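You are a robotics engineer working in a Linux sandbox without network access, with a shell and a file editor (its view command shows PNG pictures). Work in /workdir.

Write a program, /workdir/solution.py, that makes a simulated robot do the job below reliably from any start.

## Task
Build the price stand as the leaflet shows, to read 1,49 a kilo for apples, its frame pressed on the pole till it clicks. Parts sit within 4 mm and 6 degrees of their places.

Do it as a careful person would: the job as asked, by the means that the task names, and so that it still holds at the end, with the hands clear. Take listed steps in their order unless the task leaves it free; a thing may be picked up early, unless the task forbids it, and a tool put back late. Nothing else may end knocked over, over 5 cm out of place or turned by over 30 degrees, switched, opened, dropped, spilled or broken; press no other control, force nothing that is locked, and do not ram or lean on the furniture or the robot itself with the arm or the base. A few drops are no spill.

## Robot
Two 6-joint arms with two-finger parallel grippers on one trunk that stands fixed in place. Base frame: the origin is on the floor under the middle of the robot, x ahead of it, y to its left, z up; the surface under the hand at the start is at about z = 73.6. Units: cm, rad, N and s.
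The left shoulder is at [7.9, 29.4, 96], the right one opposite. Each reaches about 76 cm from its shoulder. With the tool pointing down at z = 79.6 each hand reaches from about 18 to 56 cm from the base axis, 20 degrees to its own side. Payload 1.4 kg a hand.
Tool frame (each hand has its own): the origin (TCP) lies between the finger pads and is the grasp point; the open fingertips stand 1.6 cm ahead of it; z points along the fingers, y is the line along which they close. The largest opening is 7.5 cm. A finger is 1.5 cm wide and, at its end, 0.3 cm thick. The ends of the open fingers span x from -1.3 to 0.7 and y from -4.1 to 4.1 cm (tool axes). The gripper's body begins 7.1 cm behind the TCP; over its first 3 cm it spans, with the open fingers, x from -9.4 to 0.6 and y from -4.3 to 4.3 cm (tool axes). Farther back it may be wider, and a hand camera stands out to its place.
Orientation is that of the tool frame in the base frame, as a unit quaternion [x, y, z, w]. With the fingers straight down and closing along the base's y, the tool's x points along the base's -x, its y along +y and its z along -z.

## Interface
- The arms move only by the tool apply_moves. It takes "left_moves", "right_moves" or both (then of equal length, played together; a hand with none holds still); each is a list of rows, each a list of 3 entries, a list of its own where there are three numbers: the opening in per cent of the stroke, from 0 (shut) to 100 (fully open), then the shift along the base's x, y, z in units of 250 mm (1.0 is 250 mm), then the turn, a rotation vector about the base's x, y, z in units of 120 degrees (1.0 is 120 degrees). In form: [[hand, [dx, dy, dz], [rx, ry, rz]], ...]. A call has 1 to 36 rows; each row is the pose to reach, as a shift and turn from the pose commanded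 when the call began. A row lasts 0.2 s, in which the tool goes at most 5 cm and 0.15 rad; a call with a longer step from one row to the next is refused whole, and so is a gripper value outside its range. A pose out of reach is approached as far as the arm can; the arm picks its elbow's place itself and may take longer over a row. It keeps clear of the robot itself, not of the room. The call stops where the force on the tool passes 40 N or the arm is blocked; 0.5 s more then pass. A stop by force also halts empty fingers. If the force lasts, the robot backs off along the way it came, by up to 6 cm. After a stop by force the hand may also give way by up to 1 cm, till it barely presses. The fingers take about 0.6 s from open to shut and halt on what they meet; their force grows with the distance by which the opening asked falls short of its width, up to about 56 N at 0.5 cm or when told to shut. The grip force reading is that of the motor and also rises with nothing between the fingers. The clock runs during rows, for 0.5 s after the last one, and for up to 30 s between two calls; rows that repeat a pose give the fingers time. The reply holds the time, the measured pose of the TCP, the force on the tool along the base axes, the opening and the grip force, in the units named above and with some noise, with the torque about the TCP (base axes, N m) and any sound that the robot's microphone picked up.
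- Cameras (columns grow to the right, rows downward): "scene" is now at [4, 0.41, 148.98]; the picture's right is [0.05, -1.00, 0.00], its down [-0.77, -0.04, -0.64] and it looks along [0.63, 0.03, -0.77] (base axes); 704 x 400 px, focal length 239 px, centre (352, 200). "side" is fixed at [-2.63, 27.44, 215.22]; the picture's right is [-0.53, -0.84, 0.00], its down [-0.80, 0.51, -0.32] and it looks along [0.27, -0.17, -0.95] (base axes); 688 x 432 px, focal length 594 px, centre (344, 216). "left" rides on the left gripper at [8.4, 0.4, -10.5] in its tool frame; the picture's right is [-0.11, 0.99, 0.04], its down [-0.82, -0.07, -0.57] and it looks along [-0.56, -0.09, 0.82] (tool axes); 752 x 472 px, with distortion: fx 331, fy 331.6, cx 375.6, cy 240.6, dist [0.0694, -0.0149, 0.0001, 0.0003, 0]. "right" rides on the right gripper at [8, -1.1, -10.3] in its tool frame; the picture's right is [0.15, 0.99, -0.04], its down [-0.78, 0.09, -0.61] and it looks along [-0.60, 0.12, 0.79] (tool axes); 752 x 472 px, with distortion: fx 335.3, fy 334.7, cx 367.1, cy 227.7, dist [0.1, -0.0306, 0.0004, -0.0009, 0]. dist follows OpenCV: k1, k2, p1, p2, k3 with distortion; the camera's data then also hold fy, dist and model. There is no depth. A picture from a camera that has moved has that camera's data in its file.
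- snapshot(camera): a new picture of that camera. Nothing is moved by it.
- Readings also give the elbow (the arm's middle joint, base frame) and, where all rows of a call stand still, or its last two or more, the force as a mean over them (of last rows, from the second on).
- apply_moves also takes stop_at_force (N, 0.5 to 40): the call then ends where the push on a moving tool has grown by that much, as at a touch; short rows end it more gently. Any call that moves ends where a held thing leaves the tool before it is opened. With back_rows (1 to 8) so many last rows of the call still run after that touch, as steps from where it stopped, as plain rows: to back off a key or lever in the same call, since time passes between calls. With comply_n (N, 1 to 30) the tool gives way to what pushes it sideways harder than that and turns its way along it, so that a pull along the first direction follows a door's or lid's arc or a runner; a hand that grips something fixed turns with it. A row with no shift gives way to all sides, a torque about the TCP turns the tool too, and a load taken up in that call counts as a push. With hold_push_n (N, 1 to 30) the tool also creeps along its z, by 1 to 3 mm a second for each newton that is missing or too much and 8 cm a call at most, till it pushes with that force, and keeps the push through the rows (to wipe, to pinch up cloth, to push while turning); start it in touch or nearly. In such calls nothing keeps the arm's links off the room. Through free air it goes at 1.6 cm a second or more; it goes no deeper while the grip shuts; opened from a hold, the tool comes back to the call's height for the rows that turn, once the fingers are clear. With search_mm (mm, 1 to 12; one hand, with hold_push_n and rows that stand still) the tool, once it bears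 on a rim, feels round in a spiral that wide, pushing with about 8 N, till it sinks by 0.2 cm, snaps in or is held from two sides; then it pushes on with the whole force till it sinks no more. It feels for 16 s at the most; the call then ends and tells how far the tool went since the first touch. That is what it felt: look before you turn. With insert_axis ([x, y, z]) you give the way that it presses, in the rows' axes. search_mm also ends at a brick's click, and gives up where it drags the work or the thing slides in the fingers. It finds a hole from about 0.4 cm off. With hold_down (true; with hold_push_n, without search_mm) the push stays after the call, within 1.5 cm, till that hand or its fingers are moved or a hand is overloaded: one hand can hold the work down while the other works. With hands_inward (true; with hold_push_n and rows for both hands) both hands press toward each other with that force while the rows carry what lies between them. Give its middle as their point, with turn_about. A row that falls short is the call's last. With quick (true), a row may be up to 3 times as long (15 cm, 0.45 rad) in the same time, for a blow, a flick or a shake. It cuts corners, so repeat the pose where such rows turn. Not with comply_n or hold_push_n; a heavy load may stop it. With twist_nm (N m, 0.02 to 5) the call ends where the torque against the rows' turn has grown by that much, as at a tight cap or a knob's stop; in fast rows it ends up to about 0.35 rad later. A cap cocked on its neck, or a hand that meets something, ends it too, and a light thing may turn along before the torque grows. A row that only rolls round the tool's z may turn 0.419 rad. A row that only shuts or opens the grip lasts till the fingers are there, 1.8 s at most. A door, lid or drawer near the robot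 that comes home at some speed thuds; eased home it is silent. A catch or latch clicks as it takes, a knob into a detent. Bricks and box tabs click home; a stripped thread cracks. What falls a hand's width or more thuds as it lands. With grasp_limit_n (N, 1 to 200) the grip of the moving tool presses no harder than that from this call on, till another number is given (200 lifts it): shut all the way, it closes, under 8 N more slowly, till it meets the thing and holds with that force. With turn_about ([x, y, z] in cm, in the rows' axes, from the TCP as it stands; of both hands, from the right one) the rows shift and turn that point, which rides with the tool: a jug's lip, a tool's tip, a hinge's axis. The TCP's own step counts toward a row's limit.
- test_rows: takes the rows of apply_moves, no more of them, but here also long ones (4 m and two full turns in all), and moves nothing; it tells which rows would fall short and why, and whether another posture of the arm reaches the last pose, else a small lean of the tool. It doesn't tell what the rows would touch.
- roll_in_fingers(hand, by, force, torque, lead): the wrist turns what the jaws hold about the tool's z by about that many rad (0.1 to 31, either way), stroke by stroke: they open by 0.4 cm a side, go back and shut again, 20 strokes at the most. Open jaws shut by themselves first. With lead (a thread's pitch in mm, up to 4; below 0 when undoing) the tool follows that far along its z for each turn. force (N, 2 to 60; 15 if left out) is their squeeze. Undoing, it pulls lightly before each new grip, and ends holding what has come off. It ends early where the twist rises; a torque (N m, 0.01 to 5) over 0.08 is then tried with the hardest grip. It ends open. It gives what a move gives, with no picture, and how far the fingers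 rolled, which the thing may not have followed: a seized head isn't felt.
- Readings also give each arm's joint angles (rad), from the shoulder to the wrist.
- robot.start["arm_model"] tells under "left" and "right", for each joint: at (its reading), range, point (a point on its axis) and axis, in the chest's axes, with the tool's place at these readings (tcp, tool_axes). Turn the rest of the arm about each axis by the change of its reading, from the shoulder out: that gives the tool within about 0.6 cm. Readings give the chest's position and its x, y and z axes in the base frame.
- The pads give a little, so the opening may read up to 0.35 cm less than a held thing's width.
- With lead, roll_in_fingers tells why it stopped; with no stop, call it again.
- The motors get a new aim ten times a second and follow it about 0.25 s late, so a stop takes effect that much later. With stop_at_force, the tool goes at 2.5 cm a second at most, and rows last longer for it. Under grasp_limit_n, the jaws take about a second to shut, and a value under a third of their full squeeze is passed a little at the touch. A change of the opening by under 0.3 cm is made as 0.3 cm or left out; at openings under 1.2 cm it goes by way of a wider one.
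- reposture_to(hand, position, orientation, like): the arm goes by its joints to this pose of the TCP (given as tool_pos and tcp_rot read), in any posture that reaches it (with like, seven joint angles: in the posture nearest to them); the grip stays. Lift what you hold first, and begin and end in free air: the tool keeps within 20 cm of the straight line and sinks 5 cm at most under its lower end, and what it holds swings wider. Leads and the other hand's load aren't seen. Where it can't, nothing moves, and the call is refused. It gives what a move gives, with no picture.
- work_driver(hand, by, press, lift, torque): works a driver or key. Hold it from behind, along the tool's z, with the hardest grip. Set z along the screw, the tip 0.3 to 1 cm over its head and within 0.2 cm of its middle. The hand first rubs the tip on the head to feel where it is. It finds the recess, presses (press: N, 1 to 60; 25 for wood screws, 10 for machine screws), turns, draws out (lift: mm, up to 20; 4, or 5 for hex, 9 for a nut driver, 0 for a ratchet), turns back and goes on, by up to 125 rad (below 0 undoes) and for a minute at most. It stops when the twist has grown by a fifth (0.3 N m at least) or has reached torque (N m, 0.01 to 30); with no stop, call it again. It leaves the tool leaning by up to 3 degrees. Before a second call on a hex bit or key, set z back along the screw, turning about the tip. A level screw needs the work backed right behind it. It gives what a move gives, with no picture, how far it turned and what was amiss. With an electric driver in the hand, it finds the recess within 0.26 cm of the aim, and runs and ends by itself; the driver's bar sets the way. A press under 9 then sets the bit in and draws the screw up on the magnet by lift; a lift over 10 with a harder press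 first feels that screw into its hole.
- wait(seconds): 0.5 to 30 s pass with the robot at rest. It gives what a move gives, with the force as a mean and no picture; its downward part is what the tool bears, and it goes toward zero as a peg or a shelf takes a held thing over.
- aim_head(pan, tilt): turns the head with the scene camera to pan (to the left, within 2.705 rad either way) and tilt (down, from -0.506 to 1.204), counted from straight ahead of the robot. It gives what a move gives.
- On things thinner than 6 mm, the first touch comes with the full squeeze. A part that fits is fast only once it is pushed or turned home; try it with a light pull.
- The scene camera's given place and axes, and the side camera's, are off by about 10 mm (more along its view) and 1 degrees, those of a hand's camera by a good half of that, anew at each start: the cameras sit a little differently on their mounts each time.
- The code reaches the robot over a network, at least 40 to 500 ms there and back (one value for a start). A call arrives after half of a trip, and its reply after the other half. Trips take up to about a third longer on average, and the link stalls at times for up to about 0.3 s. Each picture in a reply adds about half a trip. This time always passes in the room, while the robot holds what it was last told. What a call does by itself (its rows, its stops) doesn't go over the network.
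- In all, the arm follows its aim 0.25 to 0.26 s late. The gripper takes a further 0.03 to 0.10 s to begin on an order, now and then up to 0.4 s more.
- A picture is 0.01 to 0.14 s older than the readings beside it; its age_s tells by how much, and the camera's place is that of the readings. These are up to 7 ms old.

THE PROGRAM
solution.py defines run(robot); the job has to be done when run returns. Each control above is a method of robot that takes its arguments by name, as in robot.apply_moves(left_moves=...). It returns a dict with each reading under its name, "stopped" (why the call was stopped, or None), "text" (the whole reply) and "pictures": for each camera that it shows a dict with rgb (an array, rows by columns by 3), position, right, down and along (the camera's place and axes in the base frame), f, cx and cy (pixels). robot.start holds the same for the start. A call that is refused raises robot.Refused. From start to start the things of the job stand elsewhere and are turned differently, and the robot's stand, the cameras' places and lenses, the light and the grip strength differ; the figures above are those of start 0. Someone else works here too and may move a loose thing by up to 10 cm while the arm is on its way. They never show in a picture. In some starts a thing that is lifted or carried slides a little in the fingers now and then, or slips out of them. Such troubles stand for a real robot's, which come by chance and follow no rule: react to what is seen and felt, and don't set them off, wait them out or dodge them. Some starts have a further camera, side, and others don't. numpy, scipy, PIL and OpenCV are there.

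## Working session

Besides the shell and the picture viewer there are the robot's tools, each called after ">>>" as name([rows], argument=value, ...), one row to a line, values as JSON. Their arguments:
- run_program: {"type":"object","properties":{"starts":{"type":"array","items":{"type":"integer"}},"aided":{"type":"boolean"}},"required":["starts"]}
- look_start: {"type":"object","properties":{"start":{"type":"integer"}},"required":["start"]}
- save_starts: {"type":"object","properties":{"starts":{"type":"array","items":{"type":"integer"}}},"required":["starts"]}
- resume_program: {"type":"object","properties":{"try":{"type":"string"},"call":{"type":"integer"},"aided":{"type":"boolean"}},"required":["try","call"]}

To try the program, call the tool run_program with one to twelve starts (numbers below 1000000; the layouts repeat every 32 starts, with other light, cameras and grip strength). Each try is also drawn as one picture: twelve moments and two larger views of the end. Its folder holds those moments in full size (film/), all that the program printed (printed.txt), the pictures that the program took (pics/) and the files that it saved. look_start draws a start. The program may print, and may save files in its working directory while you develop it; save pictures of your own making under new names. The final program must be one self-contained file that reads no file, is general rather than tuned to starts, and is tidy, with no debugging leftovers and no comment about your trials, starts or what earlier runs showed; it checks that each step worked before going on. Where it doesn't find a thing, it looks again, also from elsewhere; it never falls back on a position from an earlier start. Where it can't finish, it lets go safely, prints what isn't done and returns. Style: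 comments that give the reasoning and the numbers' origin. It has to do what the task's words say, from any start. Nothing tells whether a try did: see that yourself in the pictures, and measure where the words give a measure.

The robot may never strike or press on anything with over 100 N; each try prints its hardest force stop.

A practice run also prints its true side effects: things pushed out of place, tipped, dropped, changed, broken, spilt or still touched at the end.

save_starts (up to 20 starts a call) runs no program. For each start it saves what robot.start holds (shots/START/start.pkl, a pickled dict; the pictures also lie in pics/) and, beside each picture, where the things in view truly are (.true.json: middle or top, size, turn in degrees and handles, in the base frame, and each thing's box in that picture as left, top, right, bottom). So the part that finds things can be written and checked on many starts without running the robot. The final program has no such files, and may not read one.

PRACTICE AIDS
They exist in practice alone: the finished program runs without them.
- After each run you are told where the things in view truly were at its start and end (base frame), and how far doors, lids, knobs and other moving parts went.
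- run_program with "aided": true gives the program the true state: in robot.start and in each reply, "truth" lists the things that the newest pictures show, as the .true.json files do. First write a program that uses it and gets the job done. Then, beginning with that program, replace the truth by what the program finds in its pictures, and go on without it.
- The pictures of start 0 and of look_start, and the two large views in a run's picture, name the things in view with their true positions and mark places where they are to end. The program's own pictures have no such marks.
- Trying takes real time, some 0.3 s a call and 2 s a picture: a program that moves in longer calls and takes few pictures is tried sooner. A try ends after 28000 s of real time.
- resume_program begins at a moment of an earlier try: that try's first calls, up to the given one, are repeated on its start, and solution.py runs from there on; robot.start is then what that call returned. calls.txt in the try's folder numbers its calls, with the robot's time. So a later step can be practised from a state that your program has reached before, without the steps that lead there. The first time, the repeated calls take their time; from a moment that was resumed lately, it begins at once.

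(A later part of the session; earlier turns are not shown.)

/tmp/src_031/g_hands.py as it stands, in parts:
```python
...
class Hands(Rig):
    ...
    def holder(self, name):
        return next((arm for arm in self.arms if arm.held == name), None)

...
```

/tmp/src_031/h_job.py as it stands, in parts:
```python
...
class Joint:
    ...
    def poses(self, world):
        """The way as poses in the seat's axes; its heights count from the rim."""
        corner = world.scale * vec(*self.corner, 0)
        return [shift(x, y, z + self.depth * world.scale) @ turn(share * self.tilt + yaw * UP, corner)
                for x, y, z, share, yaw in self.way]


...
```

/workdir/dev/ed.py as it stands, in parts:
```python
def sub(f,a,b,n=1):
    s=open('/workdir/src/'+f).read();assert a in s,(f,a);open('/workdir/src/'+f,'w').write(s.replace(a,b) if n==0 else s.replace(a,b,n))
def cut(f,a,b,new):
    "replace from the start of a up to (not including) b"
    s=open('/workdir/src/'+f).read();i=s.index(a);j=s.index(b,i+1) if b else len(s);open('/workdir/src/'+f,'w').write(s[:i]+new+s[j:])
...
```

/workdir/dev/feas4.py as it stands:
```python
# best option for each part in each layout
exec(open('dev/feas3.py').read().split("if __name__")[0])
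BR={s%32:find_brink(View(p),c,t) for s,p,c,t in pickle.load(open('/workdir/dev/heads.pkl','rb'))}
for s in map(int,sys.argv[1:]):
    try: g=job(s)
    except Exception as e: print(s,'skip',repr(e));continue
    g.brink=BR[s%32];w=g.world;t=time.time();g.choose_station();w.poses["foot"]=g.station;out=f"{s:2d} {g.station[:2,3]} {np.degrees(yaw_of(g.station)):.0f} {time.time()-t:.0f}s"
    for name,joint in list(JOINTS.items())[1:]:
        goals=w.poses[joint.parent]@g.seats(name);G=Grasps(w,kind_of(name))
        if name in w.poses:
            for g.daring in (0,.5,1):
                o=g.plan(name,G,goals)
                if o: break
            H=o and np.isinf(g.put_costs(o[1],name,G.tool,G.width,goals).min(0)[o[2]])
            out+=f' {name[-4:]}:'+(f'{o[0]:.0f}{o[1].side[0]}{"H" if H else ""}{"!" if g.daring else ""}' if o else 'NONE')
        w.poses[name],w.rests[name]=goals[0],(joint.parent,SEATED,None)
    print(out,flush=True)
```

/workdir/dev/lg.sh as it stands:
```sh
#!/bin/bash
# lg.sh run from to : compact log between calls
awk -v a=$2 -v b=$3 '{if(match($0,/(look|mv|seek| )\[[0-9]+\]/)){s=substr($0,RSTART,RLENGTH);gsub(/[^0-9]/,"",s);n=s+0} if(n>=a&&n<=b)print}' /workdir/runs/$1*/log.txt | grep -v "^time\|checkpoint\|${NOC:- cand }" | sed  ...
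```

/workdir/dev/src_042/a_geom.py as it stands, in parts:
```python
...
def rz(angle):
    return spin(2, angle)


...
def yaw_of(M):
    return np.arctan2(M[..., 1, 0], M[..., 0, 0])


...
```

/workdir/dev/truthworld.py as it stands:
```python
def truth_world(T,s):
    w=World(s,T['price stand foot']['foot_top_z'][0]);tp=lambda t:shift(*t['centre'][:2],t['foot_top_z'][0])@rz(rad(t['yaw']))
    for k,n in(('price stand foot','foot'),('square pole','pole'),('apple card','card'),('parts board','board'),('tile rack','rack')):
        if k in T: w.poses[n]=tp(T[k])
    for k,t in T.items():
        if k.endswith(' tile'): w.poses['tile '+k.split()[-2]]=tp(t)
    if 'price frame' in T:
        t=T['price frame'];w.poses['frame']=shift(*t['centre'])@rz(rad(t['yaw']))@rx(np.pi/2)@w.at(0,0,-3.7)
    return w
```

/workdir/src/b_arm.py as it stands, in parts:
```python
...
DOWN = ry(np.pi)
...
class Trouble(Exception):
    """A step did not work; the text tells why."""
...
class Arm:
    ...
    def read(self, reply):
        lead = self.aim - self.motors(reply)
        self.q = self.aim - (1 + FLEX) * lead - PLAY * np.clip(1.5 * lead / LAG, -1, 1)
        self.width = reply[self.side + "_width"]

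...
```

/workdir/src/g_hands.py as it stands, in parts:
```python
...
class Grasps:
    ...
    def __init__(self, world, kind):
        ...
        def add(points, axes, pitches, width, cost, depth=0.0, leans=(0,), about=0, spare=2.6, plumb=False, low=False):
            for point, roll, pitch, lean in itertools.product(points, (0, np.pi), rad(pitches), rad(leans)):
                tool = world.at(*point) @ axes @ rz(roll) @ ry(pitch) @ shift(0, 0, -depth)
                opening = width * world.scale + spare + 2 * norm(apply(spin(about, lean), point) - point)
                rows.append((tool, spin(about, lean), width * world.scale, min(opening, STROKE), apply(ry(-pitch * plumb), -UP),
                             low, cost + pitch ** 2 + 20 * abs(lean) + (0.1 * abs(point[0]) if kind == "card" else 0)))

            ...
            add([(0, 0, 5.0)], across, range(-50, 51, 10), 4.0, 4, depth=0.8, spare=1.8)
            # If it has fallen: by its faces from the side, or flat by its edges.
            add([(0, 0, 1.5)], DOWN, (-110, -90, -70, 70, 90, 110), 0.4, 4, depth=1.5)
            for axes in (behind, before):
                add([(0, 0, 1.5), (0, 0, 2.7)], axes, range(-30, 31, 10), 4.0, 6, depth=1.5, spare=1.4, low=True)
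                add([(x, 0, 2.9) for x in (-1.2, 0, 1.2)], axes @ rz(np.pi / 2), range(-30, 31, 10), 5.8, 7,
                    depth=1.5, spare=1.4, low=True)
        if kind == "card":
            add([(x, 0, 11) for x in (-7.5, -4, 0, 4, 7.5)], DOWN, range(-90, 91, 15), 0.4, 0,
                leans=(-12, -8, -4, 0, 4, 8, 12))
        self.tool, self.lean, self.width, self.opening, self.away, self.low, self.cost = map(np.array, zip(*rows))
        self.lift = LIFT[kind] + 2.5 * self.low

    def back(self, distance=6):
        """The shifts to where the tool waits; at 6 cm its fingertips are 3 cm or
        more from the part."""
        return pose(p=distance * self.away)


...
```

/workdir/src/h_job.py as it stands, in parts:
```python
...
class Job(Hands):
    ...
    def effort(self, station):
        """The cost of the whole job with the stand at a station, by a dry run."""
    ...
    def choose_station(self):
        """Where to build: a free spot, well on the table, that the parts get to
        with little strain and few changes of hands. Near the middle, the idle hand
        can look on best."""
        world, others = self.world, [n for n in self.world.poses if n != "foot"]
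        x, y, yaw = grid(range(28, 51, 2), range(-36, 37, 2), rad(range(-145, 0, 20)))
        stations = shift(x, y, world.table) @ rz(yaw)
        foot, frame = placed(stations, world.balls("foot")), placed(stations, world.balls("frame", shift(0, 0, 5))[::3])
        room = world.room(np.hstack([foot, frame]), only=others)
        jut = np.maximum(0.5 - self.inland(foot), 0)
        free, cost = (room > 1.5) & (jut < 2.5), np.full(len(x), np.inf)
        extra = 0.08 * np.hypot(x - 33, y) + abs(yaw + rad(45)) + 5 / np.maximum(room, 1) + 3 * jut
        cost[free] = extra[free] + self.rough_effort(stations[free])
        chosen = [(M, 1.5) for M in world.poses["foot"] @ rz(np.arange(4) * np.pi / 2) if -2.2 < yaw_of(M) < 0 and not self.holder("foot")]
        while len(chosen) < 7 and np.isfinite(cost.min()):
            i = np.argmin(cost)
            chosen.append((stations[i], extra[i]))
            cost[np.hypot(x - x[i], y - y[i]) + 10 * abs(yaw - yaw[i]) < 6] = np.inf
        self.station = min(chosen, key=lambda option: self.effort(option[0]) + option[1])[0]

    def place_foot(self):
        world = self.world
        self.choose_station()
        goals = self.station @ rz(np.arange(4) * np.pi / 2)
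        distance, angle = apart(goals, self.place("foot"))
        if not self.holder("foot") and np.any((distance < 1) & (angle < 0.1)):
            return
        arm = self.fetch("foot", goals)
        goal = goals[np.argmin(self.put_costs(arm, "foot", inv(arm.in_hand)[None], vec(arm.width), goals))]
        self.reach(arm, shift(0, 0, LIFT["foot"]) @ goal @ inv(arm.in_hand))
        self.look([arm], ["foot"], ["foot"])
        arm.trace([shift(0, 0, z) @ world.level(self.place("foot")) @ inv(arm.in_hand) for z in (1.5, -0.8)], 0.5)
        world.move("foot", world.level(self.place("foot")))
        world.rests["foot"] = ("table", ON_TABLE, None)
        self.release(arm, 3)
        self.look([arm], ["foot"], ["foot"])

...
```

```bash
cd /workdir && cat > /tmp/e1.py <<'EOF'
exec(open('/workdir/dev/ed.py').read())
sub('g_hands.py','''            add([(x, 0, 11) for x in (-7.5, -4, 0, 4, 7.5)], DOWN, range(-90, 91, 15), 0.4, 0,
                leans=(-12, -8, -4, 0, 4, 8, 12))
''','''            # By its top or a side; and by its bottom, on its way from one hand to the other and back.
            add([(x, 0, 11) for x in (-7.5, -4, 0, 4, 7.5)], DOWN, range(-90, 91, 15), 0.4, 0, leans=range(-12, 13, 4))
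            add([(-7.5, 0, 8), (7.5, 0, 8)], DOWN, (-90, -75, -60, 60, 75, 90), 0.4, 1, leans=range(-12, 13, 4))
            add([(x, 0, 1.5) for x in (-6, 0, 6)], np.eye(4), range(-60, 61, 30), 0.4, 1)
''')
f='h_job.py'
cut(f,'        chosen = [(M, 1.5) for M in','    def place_foot','''        tried = [(self.effort(M) + 1, M) for M in world.poses["foot"] @ rz(np.arange(4) * np.pi / 2)
                 if -2.2 < yaw_of(M) < 0 and not self.holder("foot")]
        while len(tried) < 10 and np.isfinite(cost.min()):
            i = np.argmin(cost)
            tried.append((self.effort(stations[i]) + extra[i], stations[i]))
            # What the rough count has missed at this station, it will have at similar ones.
            distance = np.hypot(x - x[i], y - y[i]) / 15 + 2 * abs(yaw - yaw[i])
            cost += np.where(distance < 0.3, np.inf, np.clip(tried[-1][0] + 2 - cost[i], 0, 8) * np.exp(-distance ** 2))
        if not tried:
            raise Trouble("there is no room for the stand")
        self.station = min(tried, key=lambda option: option[0])[1]

''')
EOF
python3 /tmp/e1.py; export OMP_NUM_THREADS=1; python3 dev/feas4.py 10 6 20 30 12 26 > /tmp/a.txt & python3 dev/feas4.py 7 15 17 21 25 23 > /tmp/b.txt; wait; sort -n /tmp/a.txt /tmp/b.txt; dev/lg.sh 043_start339 99 122 150;  dev/lg.sh 043_start339 184 192 150; dev/lg.sh 043_start350 259 266 150
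```

```text
 6 [34. 30.] -65 13s pole:2l rame:8rH  one:5l four:8l nine:2l kilo:3l card:6l
 7 [28.  8.] -5 15s pole:2l rame:8rH  one:2r four:3r nine:2r kilo:5r card:5l
10 [ 36. -36.] -45 15s pole:3r rame:8lH  one:2r four:2r nine:2r kilo:2r card:6lH
12 [34. -4.] -25 15s pole:2l rame:13lH  one:2r four:5r nine:2r kilo:5r card:6l
15 [35.7  9.7] -6 17s pole:2l rame:8lH  one:2r four:3r nine:5l kilo:3r card:6lH
17 [28. 12.] -45 16s pole:2l rame:8lH  one:2r four:2r nine:2l kilo:4l card:11l
20 [ 28. -16.] -5 17s pole:2l rame:7lH  one:2r four:2r nine:2r kilo:3r card:7lH
21 [30.  0.] -85 15s pole:3l rame:8lH  one:2r four:2r nine:2r kilo:2r card:8r
23 [35.7  6.3] -86 16s pole:2l rame:8lH  one:3r four:3r nine:2l kilo:7l card:2l
25 [30.  4.] -145 16s pole:2l rame:8lH  one:3r four:2r nine:2r kilo:2r card:6l
26 [30.  2.] -45 15s pole:2l rame:8lH  one:2r four:2r nine:2r kilo:2r card:6l
30 [38.  2.] -65 14s pole:2l rame:8lH  one:2r four:5r nine:2r kilo:3r card:8l
 look[100] l+r S[0.6] foot:0.86/0.8 pole:0.62/0.6 dl[0.1 0.0 -0.0 0.1 0.2 0.0] dr[0. -0.0 -0.0 0.0 0.0 -0.0] d_pole[-0.0 -0.1 -0.1 0.1 -0.1 0.3] d_foo
off [-0.4 0.6 2.2 3.0 0.4 0.6]
try 2 [-0.4 0.6 0.0]
 mv[101] l trace 1.6 miss [0.0 -0.0 0.1] F [0.7, -2.1, -2.5]
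Trouble with the pole: the pole doesn't go in
===== pole
 mv[102] l grip 0.0 miss [-0.0 0.0 -0.0] F [-0.4, -1.2, -2.0]
 mv[103] r travel 41.0 miss [0.0 -0.0 -0.0] F [-0.4, 0.0, -2.9]
 mv[104] l trace 5.0 miss [0.2 0.0 0.2] F [0.2, 1.6, -2.9]
 mv[105] l travel 63.1 miss [0.0 -0.0 -0.2] F [1.4, 0.1, -1.6]
 seek[107] foot scene True 0.6s table
 seek[107] board scene True 1.7s table
 seek[107] rack scene True 2.6s table
 mv[109] l travel 42.8 miss [0.0 -0.0 0.5] F [1.9, -0.7, 1.5]
 look[110] l S[0.8] pole:0.8 dl[0. 0. 0. 0. -0. -0.] d_pole[0.0 -0.0 0.0 -1.6 -0.0 0.1]
Trouble with the pole: no hand can reach the pole
===== pole
 mv[111] l grip 0.0 miss [0.0 -0. 0.] F [0.7, -1.3, 0.0]
 mv[113] l travel 42.9 miss [-0.0 -0.0 -0.0] F [-1.8, -3.5, -2.4]
 seek[115] foot scene True 0.9s table
 seek[115] board scene True 0.8s table
 seek[115] rack scene True 1.6s table
 mv[117] l travel 50.7 miss [0.1 -0.0 0.1] F [1.0, -1.9, 1.2]
 look[118] l S[0.8] pole:0.8 dl[0. 0. 0. 0. -0. -0.] d_pole[-0.0 0.3 0.1 -0.1 0.4 -0.1]
Trouble with the pole: no hand can reach the pole
===== pole
 mv[119] l grip 0.0 miss [-0.0 0.0 0.0] F [0.9, -0.1, -0.2]
 mv[121] l travel 50.8 miss [-0.0 -0.0 0.0] F [-1.6, -2.3, -1.5]
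 look[185] r+l S[0.6] frame:0.67/0.8 dr[0.0 0.0 0.0 0.0 0.1 -0.1] dl[-0. 0.0 -0.0 -0.0 -0.0 -0.0] d_frame[-0. 0.0 0.0 -0.0 0.0 -0.0]
 mv[186] r trace 3.5 miss [-0.0 0.0 0.0] F [-1.5, -0.3, 1.8]
 look[188] r+l S[0.6] frame:0.62/0.8 dr[0.1 0.0 -0.0 -0. 0.2 0.1] dl[-0.0 -0.0 -0.0 0. 0.0 -0.0] d_frame[-0.0 0.0 -0.0 0.0 0.0 0.0]
 mv[189] r settle 0.3 miss [0.0 0.0 0.0] F [0.1, 0.4, 0.8]
 mv[190] r grip 0.0 miss [-0.0 0.0 -0.0] F [0.2, 0.6, 1.9]
 mv[191] l grip 0.0 miss [0.0 0.0 0.1] F [0.9, -1.6, -1.6]
 mv[192] l grip 0.0 miss [0.0 -0.0 -0.0] F [-1.1, -0.4, -1.1]
Trouble with the frame: the left hand can't reach that far
===== frame
 mv[259] l settle 0.2 miss [0.0 -0.0 0.0] F [-0.6, -0.1, 0.7]
 mv[260] l grip 0.0 miss [-0.0 0.0 0.2] F [0.9, -1.6, 7.7]
 mv[261] l trace 5.5 miss [0.1 -0.0 0.1] F [0.4, 1.3, -2.5]
 look[262] l S[0.56, 0.7] card:0.7 board:0.7 dl[-0.0 0.1 0.0 0.2 0.0 -0.2] d_card[-1.3 -0. -0.8 -0.7 5.8 0.2]
 mv[263] l travel 42.6 miss [0.0 -0.2 0.4] F [1.8, -0.8, -0.3]
 look[264] l S[0.7] card:0.7 dl[0. 0. -0. -0. -0. -0.] d_card[1.0 0.1 0.6 0.6 -4.6 -0.2]
Trouble with the card: no free way for the right arm
===== card
 mv[265] l grip 0.0 miss [-0.0 -0.0 -0.0] F [0.6, 0.0, -2.0]
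```

```bash
cd /workdir && wc -l src/*.py && cat dev/build.sh && cat dev/harness.py dev/quiet.py && ls runs | tail -5
```

```text
   115 src/a_geom.py
   318 src/b_arm.py
   370 src/c_vision.py
   251 src/d_world.py
   242 src/e_rig.py
   359 src/f_survey.py
   261 src/g_hands.py
   287 src/h_job.py
  2203 total
#!/bin/bash
# build.sh [harness]: solution.py = sources (+ a development harness)
cd /workdir; cat src/*.py $@ > solution.py; python3 -m py_compile solution.py && wc -l solution.py
import json,re,pickle,os,time,glob,traceback
np.set_printoptions(precision=2,suppress=True,linewidth=200)
exec(open('/workdir/dev/bundle.py').read())
exec(open('/workdir/dev/truthworld.py').read())
class Proxy:
    def __init__(s,r,n=0): s.r=r;s.n=n;s.start=r.start;s.Refused=r.Refused;s.truth={t['name']:t for t in r.start.get('truth',[])};s.verbose=False
    def __getattr__(s,k):
        f=getattr(s.r,k)
        def call(**kw):
            s.n+=1
            try: rep=s.rep=f(**kw)
            except s.Refused as e: print(f'   [{s.n}] {k}: NOTE refused',e);s.n-=1;raise
            for t in rep.get('truth') or []: s.truth[t['name']]=t
            t=rep.get('text','')
            odd=[l for l in t.split('\n') if l and not re.match(r"(left|right)(_\w+|_mean force|_joint angles| joints allow a turn about the tool's z of):|chest |head pan|t:|truth|taken|stops so far",l)]
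            if rep.get('stopped') or odd: print(f'   [{s.n}] {k}: NOTE',odd)
            return rep
        return call
def deg(x): return np.r_[x[:3],np.degrees(x[3:])]
_look=Rig.look
def look(self,arms,names,focus=(),**kw):
    before={n:self.place(n) for n in names};e0={a.side:a.tool for a in arms};d=[round(float(a.doubt),2) for a in arms];t=time.time();self.last=None
    with open('looks.pkl','ab') as fh: pickle.dump((self.robot.n,dumps(self),[a.side for a in arms],names,focus,kw),fh)
    try: r=_look(self,arms,names,focus,**kw)
    finally:
        f=self.last
        if f is not None:
            print(f' look[{self.robot.n}] {"+".join(a.side[0] for a in arms)} doubt{d} {time.time()-t:.1f}s S{self.shares}',' '.join(f'{n.split()[-1]}:'+'/'.join(f'{f.quality(n,v)[0]:.2f}' for v in f.views) for n in names),
              *[f'd{a.side[0]}{deg(twist(inv(e0[a.side])@a.tool))}' for a in arms],*[f'd_{n}{deg(twist(inv(before[n])@self.place(n)))}' for n in focus])
            for v in f.views: cv2.imwrite(f'k{self.robot.n:03d}{v[0]}.jpg',draw(f,v,2,True)[...,::-1],[1,88])
    return r
Rig.look=look
import sys,types
_m=sys.modules['sol']=types.ModuleType('sol')
for _k,_v in list(globals().items()):
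    if isinstance(_v,type) and _v.__module__==__name__: _v.__module__='sol';setattr(_m,_k,_v)
def dumps(g):
    r,last,sh=g.robot,getattr(g,'last',None),g.world.shapes;g.robot=g.left.robot=g.right.robot=g.last=g.world.shapes=None
    vs=[a.view for a in g.arms];g.left.view=g.right.view=None
    b=pickle.dumps((r.n,g.__dict__));g.left.view,g.right.view=vs;g.robot=g.left.robot=g.right.robot=r;g.last=last;g.world.shapes=sh
    return b
def save(g,tag):
    open(f'state_{tag}.pkl','wb').write(dumps(g));print(f'== checkpoint {tag} at call {g.robot.n}')
def load(cls,robot,path):
    n,d=pickle.loads(open(path,'rb').read() if isinstance(path,str) else path);g=cls.__new__(cls);g.__dict__=d
    g.robot=g.left.robot=g.right.robot=Proxy(robot,n);g.world.shapes=World(g.world.scale,0).shapes
    g.left.other,g.right.other=g.right,g.left
    for a in g.arms:
        for k,v in dict(sightings=[],foot=np.eye(4),usual=np.eye(4),offsets=np.zeros(6)).items(): a.__dict__.setdefault(k,v)
    for k,(p,s,seat) in g.world.rests.items():
        for S in (ON_TABLE,ENTERED,SEATED,LYING,STANDING):
            if tuple(s)==S: g.world.rests[k]=(p,S,seat)
    return g
def resume(robot,run,n):
    "state as it was before the look that began after call n"
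    fh=open(glob.glob(f'/workdir/runs/{run}*')[0]+'/looks.pkl','rb')
    while True:
        r=pickle.load(fh)
        if r[0]==n: break
    g=load(Job,robot,r[1]);return g,[getattr(g,s) for s in r[2]],r[3],r[4]
_follow=Arm.follow
def follow(self,path,*a):
    q0=self.q.copy();lag=self.lag.copy();r=_follow(self,path,*a)
    with open('moves.pkl','ab') as fh: pickle.dump((self.robot.n,self.side,q0,np.array(path),self.q.copy(),self.aim.copy(),lag,self.held),fh)
    d=deg(twist(inv(forward(self.side,path[-1]))@forward(self.side,self.q)))
    print(f'   mv[{self.robot.n}] {self.side[0]} {sys._getframe(1).f_code.co_name} {apart(forward(self.side,q0),forward(self.side,path[-1]))[0]:.1f} miss',(forward(self.side,self.q)-forward(self.side,path[-1]))[:3,3],'q',np.round(1000*(self.q-path[-1])).astype(int),'F',self.robot.rep[self.side+'_ft_force'])
    return r
Arm.follow=follow
def states(run):
    fh=open(glob.glob(f'/workdir/runs/{run}*')[0]+'/looks.pkl','rb');out={}
    while True:
        try: r=pickle.load(fh)
        except EOFError: return out
        out[r[0]]=r
class Nobody:
    Refused=Exception;start={}
def offline(run,n=None):
    S=states(run);g=load(Job,Nobody(),S[max(k for k in S if n is None or k<=n)][1])
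    for a in g.arms: a.__dict__.setdefault('load',0)
    return g

def moves(run):
    fh=open(glob.glob(f'/workdir/runs/{run}*')[0]+'/moves.pkl','rb');out=[]
    while True:
        try: out.append(pickle.load(fh))
        except EOFError: return out

def checkpoint(robot,pattern):
    for path in glob.glob(f'/workdir/runs/{pattern}'):
        g=load(Job,robot,path)
        if all(np.abs(a.motors(robot.start)-a.q).max()<0.012 for a in g.arms):
            print(path)
            for a in g.arms: a.reset(robot.start)
            return g

def note(self,*a):
    if a[0]=="mark": return save(self,a[1].split()[-1])
    if len(a)==4 and np.shape(a[1])==(4,4): print('    cand',a[0],a[1][:3,3],'yaw %.0f up %.2f col %.2f edge %.2f'%(np.degrees(yaw_of(a[1])),a[1][2,2],a[2],a[3]))
    else: print(*[deg(x) if np.shape(x)==(6,) else np.round(x,2) if not isinstance(x,str) else x for x in a])
    if a[0]=='=====': save(self,'before_'+a[1].split()[-1]);print('time %.0f'%(time.time()-T0))
T0=time.time()
Survey.note=note
_seek=Survey.seek
def seek(self,views,v,name,*a):
    t=time.time();r=_seek(self,views,v,name,*a);print(f' seek[{self.robot.n}]',name,v,r,'%.1fs'%(time.time()-t),self.world.rests.get(name,[0])[0])
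    if name in('tile 6',) or len(views)==1 and (v!='scene' or 'tile one' in self.world.poses):
        f=self.scene([n for n in self.world.poses if not self.holder(n)],views);f.match(2)
        for k in views: cv2.imwrite(f'k{self.robot.n:03d}s{k[0]}.jpg',draw(f,k,2,True)[...,::-1],[1,88])
    return r
Survey.seek=seek
_figure=Survey.figure
def figure(self,views,v,name):
    r=_figure(self,views,v,name);print(' figure',name,v,r);return r
Survey.figure=figure
def run(robot):
    g=Job(Proxy(robot));g.build();save(g,'end');print('time %.0f'%(time.time()-T0),'calls',g.robot.n)
_run=run
def run(robot):
    out=sys.stdout
    with open('log.txt','w',buffering=1) as sys.stdout:
        try: _run(robot)
        except BaseException: traceback.print_exc(file=sys.stdout);print('CRASH',traceback.format_exc()[-300:],file=out)
    sys.stdout=out
043_start339
043_start341
043_start344
043_start347
043_start350
```

```bash
cd /workdir && cat src/g_hands.py
```

```text
# ------------------------------------------------------------------ grasping

class Grasps:
    """All the ways to hold a kind of part, as arrays: the tool's pose in the
    part's axes, a lean that the part is given first, the width between the pads,
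    the opening to come with, the side to come from in the tool's axes, whether the
    fingertips go down to the ground, and a cost."""

    def __init__(self, world, kind):
        rows = []

        def add(points, axes, pitches, width, cost, depth=0.0, leans=(0,), about=0, spare=2.6, plumb=False, low=False):
            for point, roll, pitch, lean in itertools.product(points, (0, np.pi), rad(pitches), rad(leans)):
                tool = world.at(*point) @ axes @ rz(roll) @ ry(pitch) @ shift(0, 0, -depth)
                opening = width * world.scale + spare + 2 * norm(apply(spin(about, lean), point) - point)
                rows.append((tool, spin(about, lean), width * world.scale, min(opening, STROKE), apply(ry(-pitch * plumb), -UP),
                             low, cost + pitch ** 2 + 20 * abs(lean) + (0.1 * abs(point[0]) if kind == "card" else 0)))

        across, behind, before = rz(np.pi / 2) @ DOWN, rx(np.pi / 2) @ rz(np.pi / 2), rx(-np.pi / 2) @ rz(np.pi / 2)
        if kind == "foot":
            for axes in (DOWN, across):
                add([(0, 0, 2.3)], axes, range(-50, 51, 10), 2.594, 0, depth=0.6)
        if kind == "pole":
            for axes in (DOWN, across):
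                add([(0, 0, 5.8)], axes, range(-90, 91, 15), 1.4, 0, leans=(-12, 0, 12), about=2)
            for axes in rz(np.arange(4) * np.pi / 2) @ behind:      # with the very tips, if it lies
                add([(0, 0, 1.5), (0, 0, 4.5), (0, 0, 6)], axes, range(-45, 46, 15), 1.4, 5, depth=1, spare=1.8, low=True)
        if kind == "frame":
            # By its faces over the socket, to mount it; across its height or by
            # the socket, to lift it off the table.
            add([(0, -0.07, 5.3)], DOWN, range(-20, 21, 10), 2.02, 0)
            for y, cost in ((1.0, 1), (1.4, 2)):
                add([(x, y, 4.7) for x in (-7, -5.5, 5.5, 7)], rx(np.pi / 2), range(-50, 51, 10), 5.4, cost, spare=1.7)
            add([(0, 0.1, 0.9)], behind, range(-60, 61, 10), 2.18, 4, depth=1.1, plumb=True)
            add([(0, 0.45, 0.7), (0, 0.4, 0.2)], behind, range(-54, 55, 3), 2.18, 5, depth=1.1, plumb=True,
                leans=(-12, 0, 12), about=1)
            add([(0, -0.2, 0.8)], before, range(-60, 61, 10), 2.18, 4, depth=1.1, plumb=True)
        if kind == "tile":
            add([(0, 0, 5.0)], DOWN, range(-40, 41, 10), 0.4, 0, depth=0.6, leans=(-6, 0, 6))
            add([(0, 0, 5.0)], across, range(-50, 51, 10), 4.0, 4, depth=0.8, spare=1.8)
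            # If it has fallen: by its faces from the side, or flat by its edges.
            add([(0, 0, 1.5)], DOWN, (-110, -90, -70, 70, 90, 110), 0.4, 4, depth=1.5)
            for axes in (behind, before):
                add([(0, 0, 1.5), (0, 0, 2.7)], axes, range(-30, 31, 10), 4.0, 6, depth=1.5, spare=1.4, low=True)
                add([(x, 0, 2.9) for x in (-1.2, 0, 1.2)], axes @ rz(np.pi / 2), range(-30, 31, 10), 5.8, 7,
                    depth=1.5, spare=1.4, low=True)
        if kind == "card":
            # By its top or a side; and by its bottom, on its way from one hand to the other and back.
            add([(x, 0, 11) for x in (-7.5, -4, 0, 4, 7.5)], DOWN, range(-90, 91, 15), 0.4, 0, leans=range(-12, 13, 4))
            add([(-7.5, 0, 8), (7.5, 0, 8)], DOWN, (-90, -75, -60, 60, 75, 90), 0.4, 1, leans=range(-12, 13, 4))
            add([(x, 0, 1.5) for x in (-6, 0, 6)], np.eye(4), range(-60, 61, 30), 0.4, 1)
        self.tool, self.lean, self.width, self.opening, self.away, self.low, self.cost = map(np.array, zip(*rows))
        self.lift = LIFT[kind] + 2.5 * self.low

    def back(self, distance=6):
        """The shifts to where the tool waits; at 6 cm its fingertips are 3 cm or
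        more from the part."""
        return pose(p=distance * self.away)


# How far a part is lifted to get clear, and how far above its seat it may be let go.
LIFT = {"foot": 4, "pole": 3.5, "frame": 3, "tile": 4, "card": 5.5}
DROP = {"foot": 0, "pole": 0, "frame": 0, "tile": 2, "card": 0}
HOVER = shift(0, 0, 2.5)    # a part before its way in: more than the readings may be off
BACK = shift(0, 0, -5)      # the tool after it has let go
# How well the open hand has to sit: along the pads it matters little.
SNUG = vec(0.3, 0.1, 0.2, 0.02, 0.04, 0.02)
WEIGHT = {"foot": 10.5, "frame": 1.6, "card": 1.0}     # N, as the arms feel it; the rest weighs next to nothing
HANDOVER = 4                # cost of changing hands
MEETING = (26, -14, 94), (48, 14, 110)      # corners of the space in which that is done


class Hands(Survey):
    """Picking parts up and passing them from hand to hand."""

    def pick_costs(self, arm, name, grasps):
        """The cost of taking a part with each grasp. Open or shut, the fingers may
        meet nothing else, save that the tips of a low grasp touch the ground."""
        tools, giver = self.place(name) @ grasps.lean @ grasps.tool, self.holder(name)
        ways = [tools, tools @ grasps.back(3), tools @ grasps.back()] + [shift(0, 0, grasps.lift) @ tools] * (not giver)
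        strains = [self.strain(arm, shift(0, 0, 0.8 * grasps.low) @ way, grasps.opening, alone=not giver) for way in ways]
        fingers = np.hstack([arm.hand(tools, width)[:, 7:] for width in (grasps.opening, grasps.width)])
        fingers[..., 2] = np.maximum(fingers[..., 2].T, fingers[..., 2].min(1) + 0.8 * grasps.low).T
        free = self.world.room(fingers, without=[name]) > 0
        if giver:
            free &= self.leeway(giver, inv(giver.in_hand), giver.width, grasps) > 0.2
        return np.where(free, grasps.cost + np.max(strains, axis=0), np.inf)

    def put_costs(self, arm, name, tools, widths, goals):
        """The cost of putting a part down with each grasp, for each goal. A tile is
        only firm enough for that when held from its top."""
        before, costs = self.place(name), []
        saved, arm.held, arm.other.held = (arm.held, arm.other.held), None, None
        for goal in goals:
            self.world.move(name, goal @ self.world.at(0, 0, DROP[kind_of(name)]))
            low, high = self.world.poses[name] @ tools, goal @ HOVER @ JOINTS[name].poses(self.world.scale)[0] @ tools
            costs.append(np.max([self.strain(arm, way, widths + 1.4) for way in (high, low, low @ BACK)], axis=0))
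        arm.held, arm.other.held = saved
        self.world.move(name, before)
        return np.where((kind_of(name) == "tile") & (tools[:, 2, 2] > -0.57), np.inf, costs)

    def leeway(self, giver, grasp, width, grasps):
        """The gap between a hand that holds a part and the other one, for each of
        the latter's grasps: as that comes, as both hold, and as the first lets go."""
        gaps = []
        for ours, theirs in ((width, grasps.opening), (width, grasps.width), (min(width + 2.5, STROKE), grasps.width)):
            a, b = giver.hand(grasp, ours), giver.other.hand(grasps.tool, theirs)
            gaps += [gap_between(a, b), gap_between(a[:7], b[:, :7]) - 3.5]
        return np.where(grasps.lean[:, :3, :3].trace(0, 1, 2) == 3, np.min(gaps, axis=0), 0)

    def onward_costs(self, name, grasps, goals, relay=False):
        """For each arm and grasp, the cost of putting the part at a goal or, with
        `relay`, of holding it while the other hand takes a grasp that can."""
        puts = {arm: self.put_costs(arm, name, grasps.tool, grasps.width, goals).min(0) for arm in self.arms}
        costs = dict(puts)
        for arm in self.arms * relay:
            theirs = puts[arm.other] + grasps.cost + 2 * HANDOVER
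            for j in np.argsort(theirs)[:12]:
                apart_enough = self.leeway(arm.other, grasps.tool[j], grasps.width[j], grasps) > 0.7
                costs[arm] = np.minimum(costs[arm], np.where(apart_enough, theirs[j], np.inf))
        return costs

    def meeting(self, giver, name, grasp, width, grasps, costs):
        """Joint angles at which the giver can hold a part out, in the air between
        the arms, so that the other hand gets it by a grasp of low cost. Poses are
        drawn at random, and then ever more closely round the best ones."""
        taker, load, gap = giver.other, self.world.balls(name, inv(grasp)), self.leeway(giver, grasp, width, grasps)
        costs = np.where(gap > 0.5, costs + grasps.cost, np.inf)
        if np.isinf(costs.min()):
            return None
        j = self.rng.choice(np.flatnonzero(costs < costs.min() + 5), 3000)
        turns, spots = Rotation.from_quat(self.rng.normal(size=(3000, 4))), self.rng.uniform(*MEETING, (3000, 3))
        for spread in (0.3, 0.2, 0.1, 0):
            parts = pose(turns.as_matrix(), spots)
            takes = parts @ grasps.tool[j]
            (q, theirs, waiting), slacks = zip(giver.joints(parts @ grasp), taker.joints(takes), taker.joints(takes @ grasps.back()[j]))
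            a, b = giver.balls(q, 6, load[::4]), taker.balls(theirs, STROKE)[:, :16]
            ease = np.min([np.min(slacks, axis=0) - 2, 3 * gap[j], 3 * arm_gap(a[:, :16], b) - 1], axis=0)
            best = np.argsort(-ease)[:200]
            rooms = [self.room(arm, angles[best], STROKE, [name], True) for arm, angles in ((giver, q), (taker, theirs), (taker, waiting))]
            rooms += [self.world.room(a[best], [name]) - 1, arm_gap(a[best], taker.balls(waiting[best], STROKE)[:, :16]) + 1]
            ease = np.minimum(ease[best], 3 * np.min(rooms, axis=0) - 4.5)
            best = best[np.argsort(costs[j[best]] + 8 / np.maximum(ease, 0.1) - 99 * np.minimum(ease, 0))[:30]]
            j, noise = np.repeat(j[best], 20), self.rng.normal(0, spread, (2, 600, 3))
            turns = Rotation.from_rotvec(noise[0]) * turns[np.repeat(best, 20)]
            spots = np.clip(spots[np.repeat(best, 20)] + 15 * noise[1], *MEETING)
        return q[best[0]] if ease.max() > 0 else None

    def plan(self, name, grasps, goals, relay=False, tries=40):
        """The best way to take a part as (cost, arm, number of the grasp), or None."""
        puts = self.onward_costs(name, grasps, goals)
        onward = self.onward_costs(name, grasps, goals, relay) if relay else puts
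        giver, options = self.holder(name), []
        for arm in self.arms:
            if arm is not giver:
                picks, theirs = self.pick_costs(arm, name, grasps), onward[arm.other]
                picks += 0.2 * norm(arm.joints(self.place(name) @ grasps.tool @ grasps.back())[0] - arm.q, axis=1)
                options += [(cost, arm, i, None) for i, cost in enumerate(picks + (onward if giver else puts)[arm])]
                if not giver:
                    options += [(cost, arm, i, theirs) for i, cost in enumerate(picks + HANDOVER + theirs.min())]
        for cost, arm, i, theirs in sorted(options, key=lambda option: option[0])[:tries]:
            if np.isfinite(cost) and (theirs is None or self.meeting(arm, name, grasps.tool[i], grasps.width[i], grasps, theirs) is not None):
                return cost, arm, i
        return None

    def fetch(self, name, goals):
        """Gets a part into a hand that can put it at one of the goals."""
        grasps = Grasps(self.world, kind_of(name))

        def choose():
            for relay, self.daring in itertools.product((False, True), (0, 0.5, 1)):
                plan = self.plan(name, grasps, goals, relay)
                if plan:
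                    return plan[1:]
            raise Trouble(f"no hand can reach the {name}")

        arm = self.holder(name) or self.take(name, grasps, choose)
        for passes in range(2):
            holds = np.array([inv(arm.in_hand)] + [arm.grasp] * passes)
            if np.isfinite(self.put_costs(arm, name, holds, vec(arm.width), goals).min()):
                break
            for relay in (False, True):
                theirs = self.onward_costs(name, grasps, goals, relay)[arm.other]
                q = self.meeting(arm, name, inv(arm.in_hand), arm.width, grasps, theirs)
                if q is not None:
                    break
            else:
                raise Trouble(f"the {name} can't change hands")
            self.go(arm, q)
            self.look([arm], [name], [name])
            arm = self.take(name, grasps, choose)
        self.park(arm.other)
        return arm

    def take(self, name, grasps, choose):
        """Grasps a part by sight and gets it clear of what held it. The grasp is
        chosen anew after the first look, which shows what the arm can truly reach."""
        marks, giver = self.world.company(name), self.holder(name)
        if marks == [name] and not giver and name not in WEIGHT:    # too small to show alone where the camera is
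            marks += [n for plate in PLATES for n in self.world.family(plate)]
        for _ in range(4):
            arm, i = choose()
            grasp, eyes = grasps.lean[i] @ grasps.tool[i], [arm, giver] if giver else [arm]
            arm.opening, far, near = grasps.opening[i], grasp @ grasps.back()[i], grasp @ grasps.back(3.5)[i]
            distance, angle = apart(arm.tool, self.place(name) @ far)
            if distance < 3 and angle < 0.25 and arm.doubt < 0.25:
                break
            if not giver:
                self.park(arm.other)
            self.reach(arm, self.place(name) @ far)
            self.look(eyes, marks, [name])
        arm.line(self.place(name) @ far, self.place(name) @ near)
        self.look(eyes, marks, [name])
        arm.settle(self.place(name) @ near, 2 * SNUG)
        low = grasps.low[i] and not giver       # then the hand is aimed from 1 cm over the ground
        arm.line(shift(0, 0, low) @ self.place(name) @ grasp, step=0.7)
        self.look(eyes, marks, [name])
        arm.settle(shift(0, 0, low) @ self.place(name) @ grasp, SNUG)
        part = self.place(name) @ grasps.lean[i]
        if low:
            arm.trace([self.place(name) @ grasp], 0.3)
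            arm.press(3)
        arm.grip(0)
        if not max(grasps.width[i] - 0.55, 0.03) < arm.width < grasps.width[i] + 0.35:
            arm.grip(grasps.opening[i])
            raise Trouble(f"the fingers didn't close on the {name} as they should")
        arm.held, arm.grasp, arm.in_hand = name, grasps.tool[i], inv(arm.tool) @ part
        arm.in_hand, arm.heard, arm.firm = arm.squared(), "", arm.width
        self.world.rests[name], arm.load = (arm.side, GRIPPED, None), WEIGHT.get(name, 0) * self.world.scale ** 3
        if giver:
            self.release(giver, 2.5)
            self.look([arm], [name], [name])
        else:
            self.lift(arm, marks, grasps.lift[i] * (UP if lying(part) else part[:3, 2]))
        return arm

    def lift(self, arm, marks, way):
        """Lifts a grasped part. If it doesn't come up alone, it is set down again."""
        name, before = arm.held, arm.tool
        arm.trace([shift(*way) @ before], 0.6)
        try:
            self.look([arm], [name] + [n for n in marks if n != name], [name])
        except Trouble:
            arm.trace([before], 0.6)
            self.world.settle(name, self.place(name))
            self.release(arm, 2)
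            raise
        if kind_of(name) == "tile" and lying(self.place(name)):     # only now is its top plain to see
            self.figure({arm.side: arm.view}, arm.side, name)
            change = inv(arm.tool @ arm.in_hand) @ self.world.poses[name]
            arm.in_hand, arm.grasp = arm.in_hand @ change, inv(change) @ arm.grasp

    def release(self, arm, by):
        """Opens the fingers by so much and draws the hand back."""
        arm.load = 0
        arm.grip(0)     # takes the strain off the joints first, or the hand would jump
        arm.held = None
        arm.grip(arm.width + by)
        arm.line(arm.tool @ BACK, step=0.8)
```

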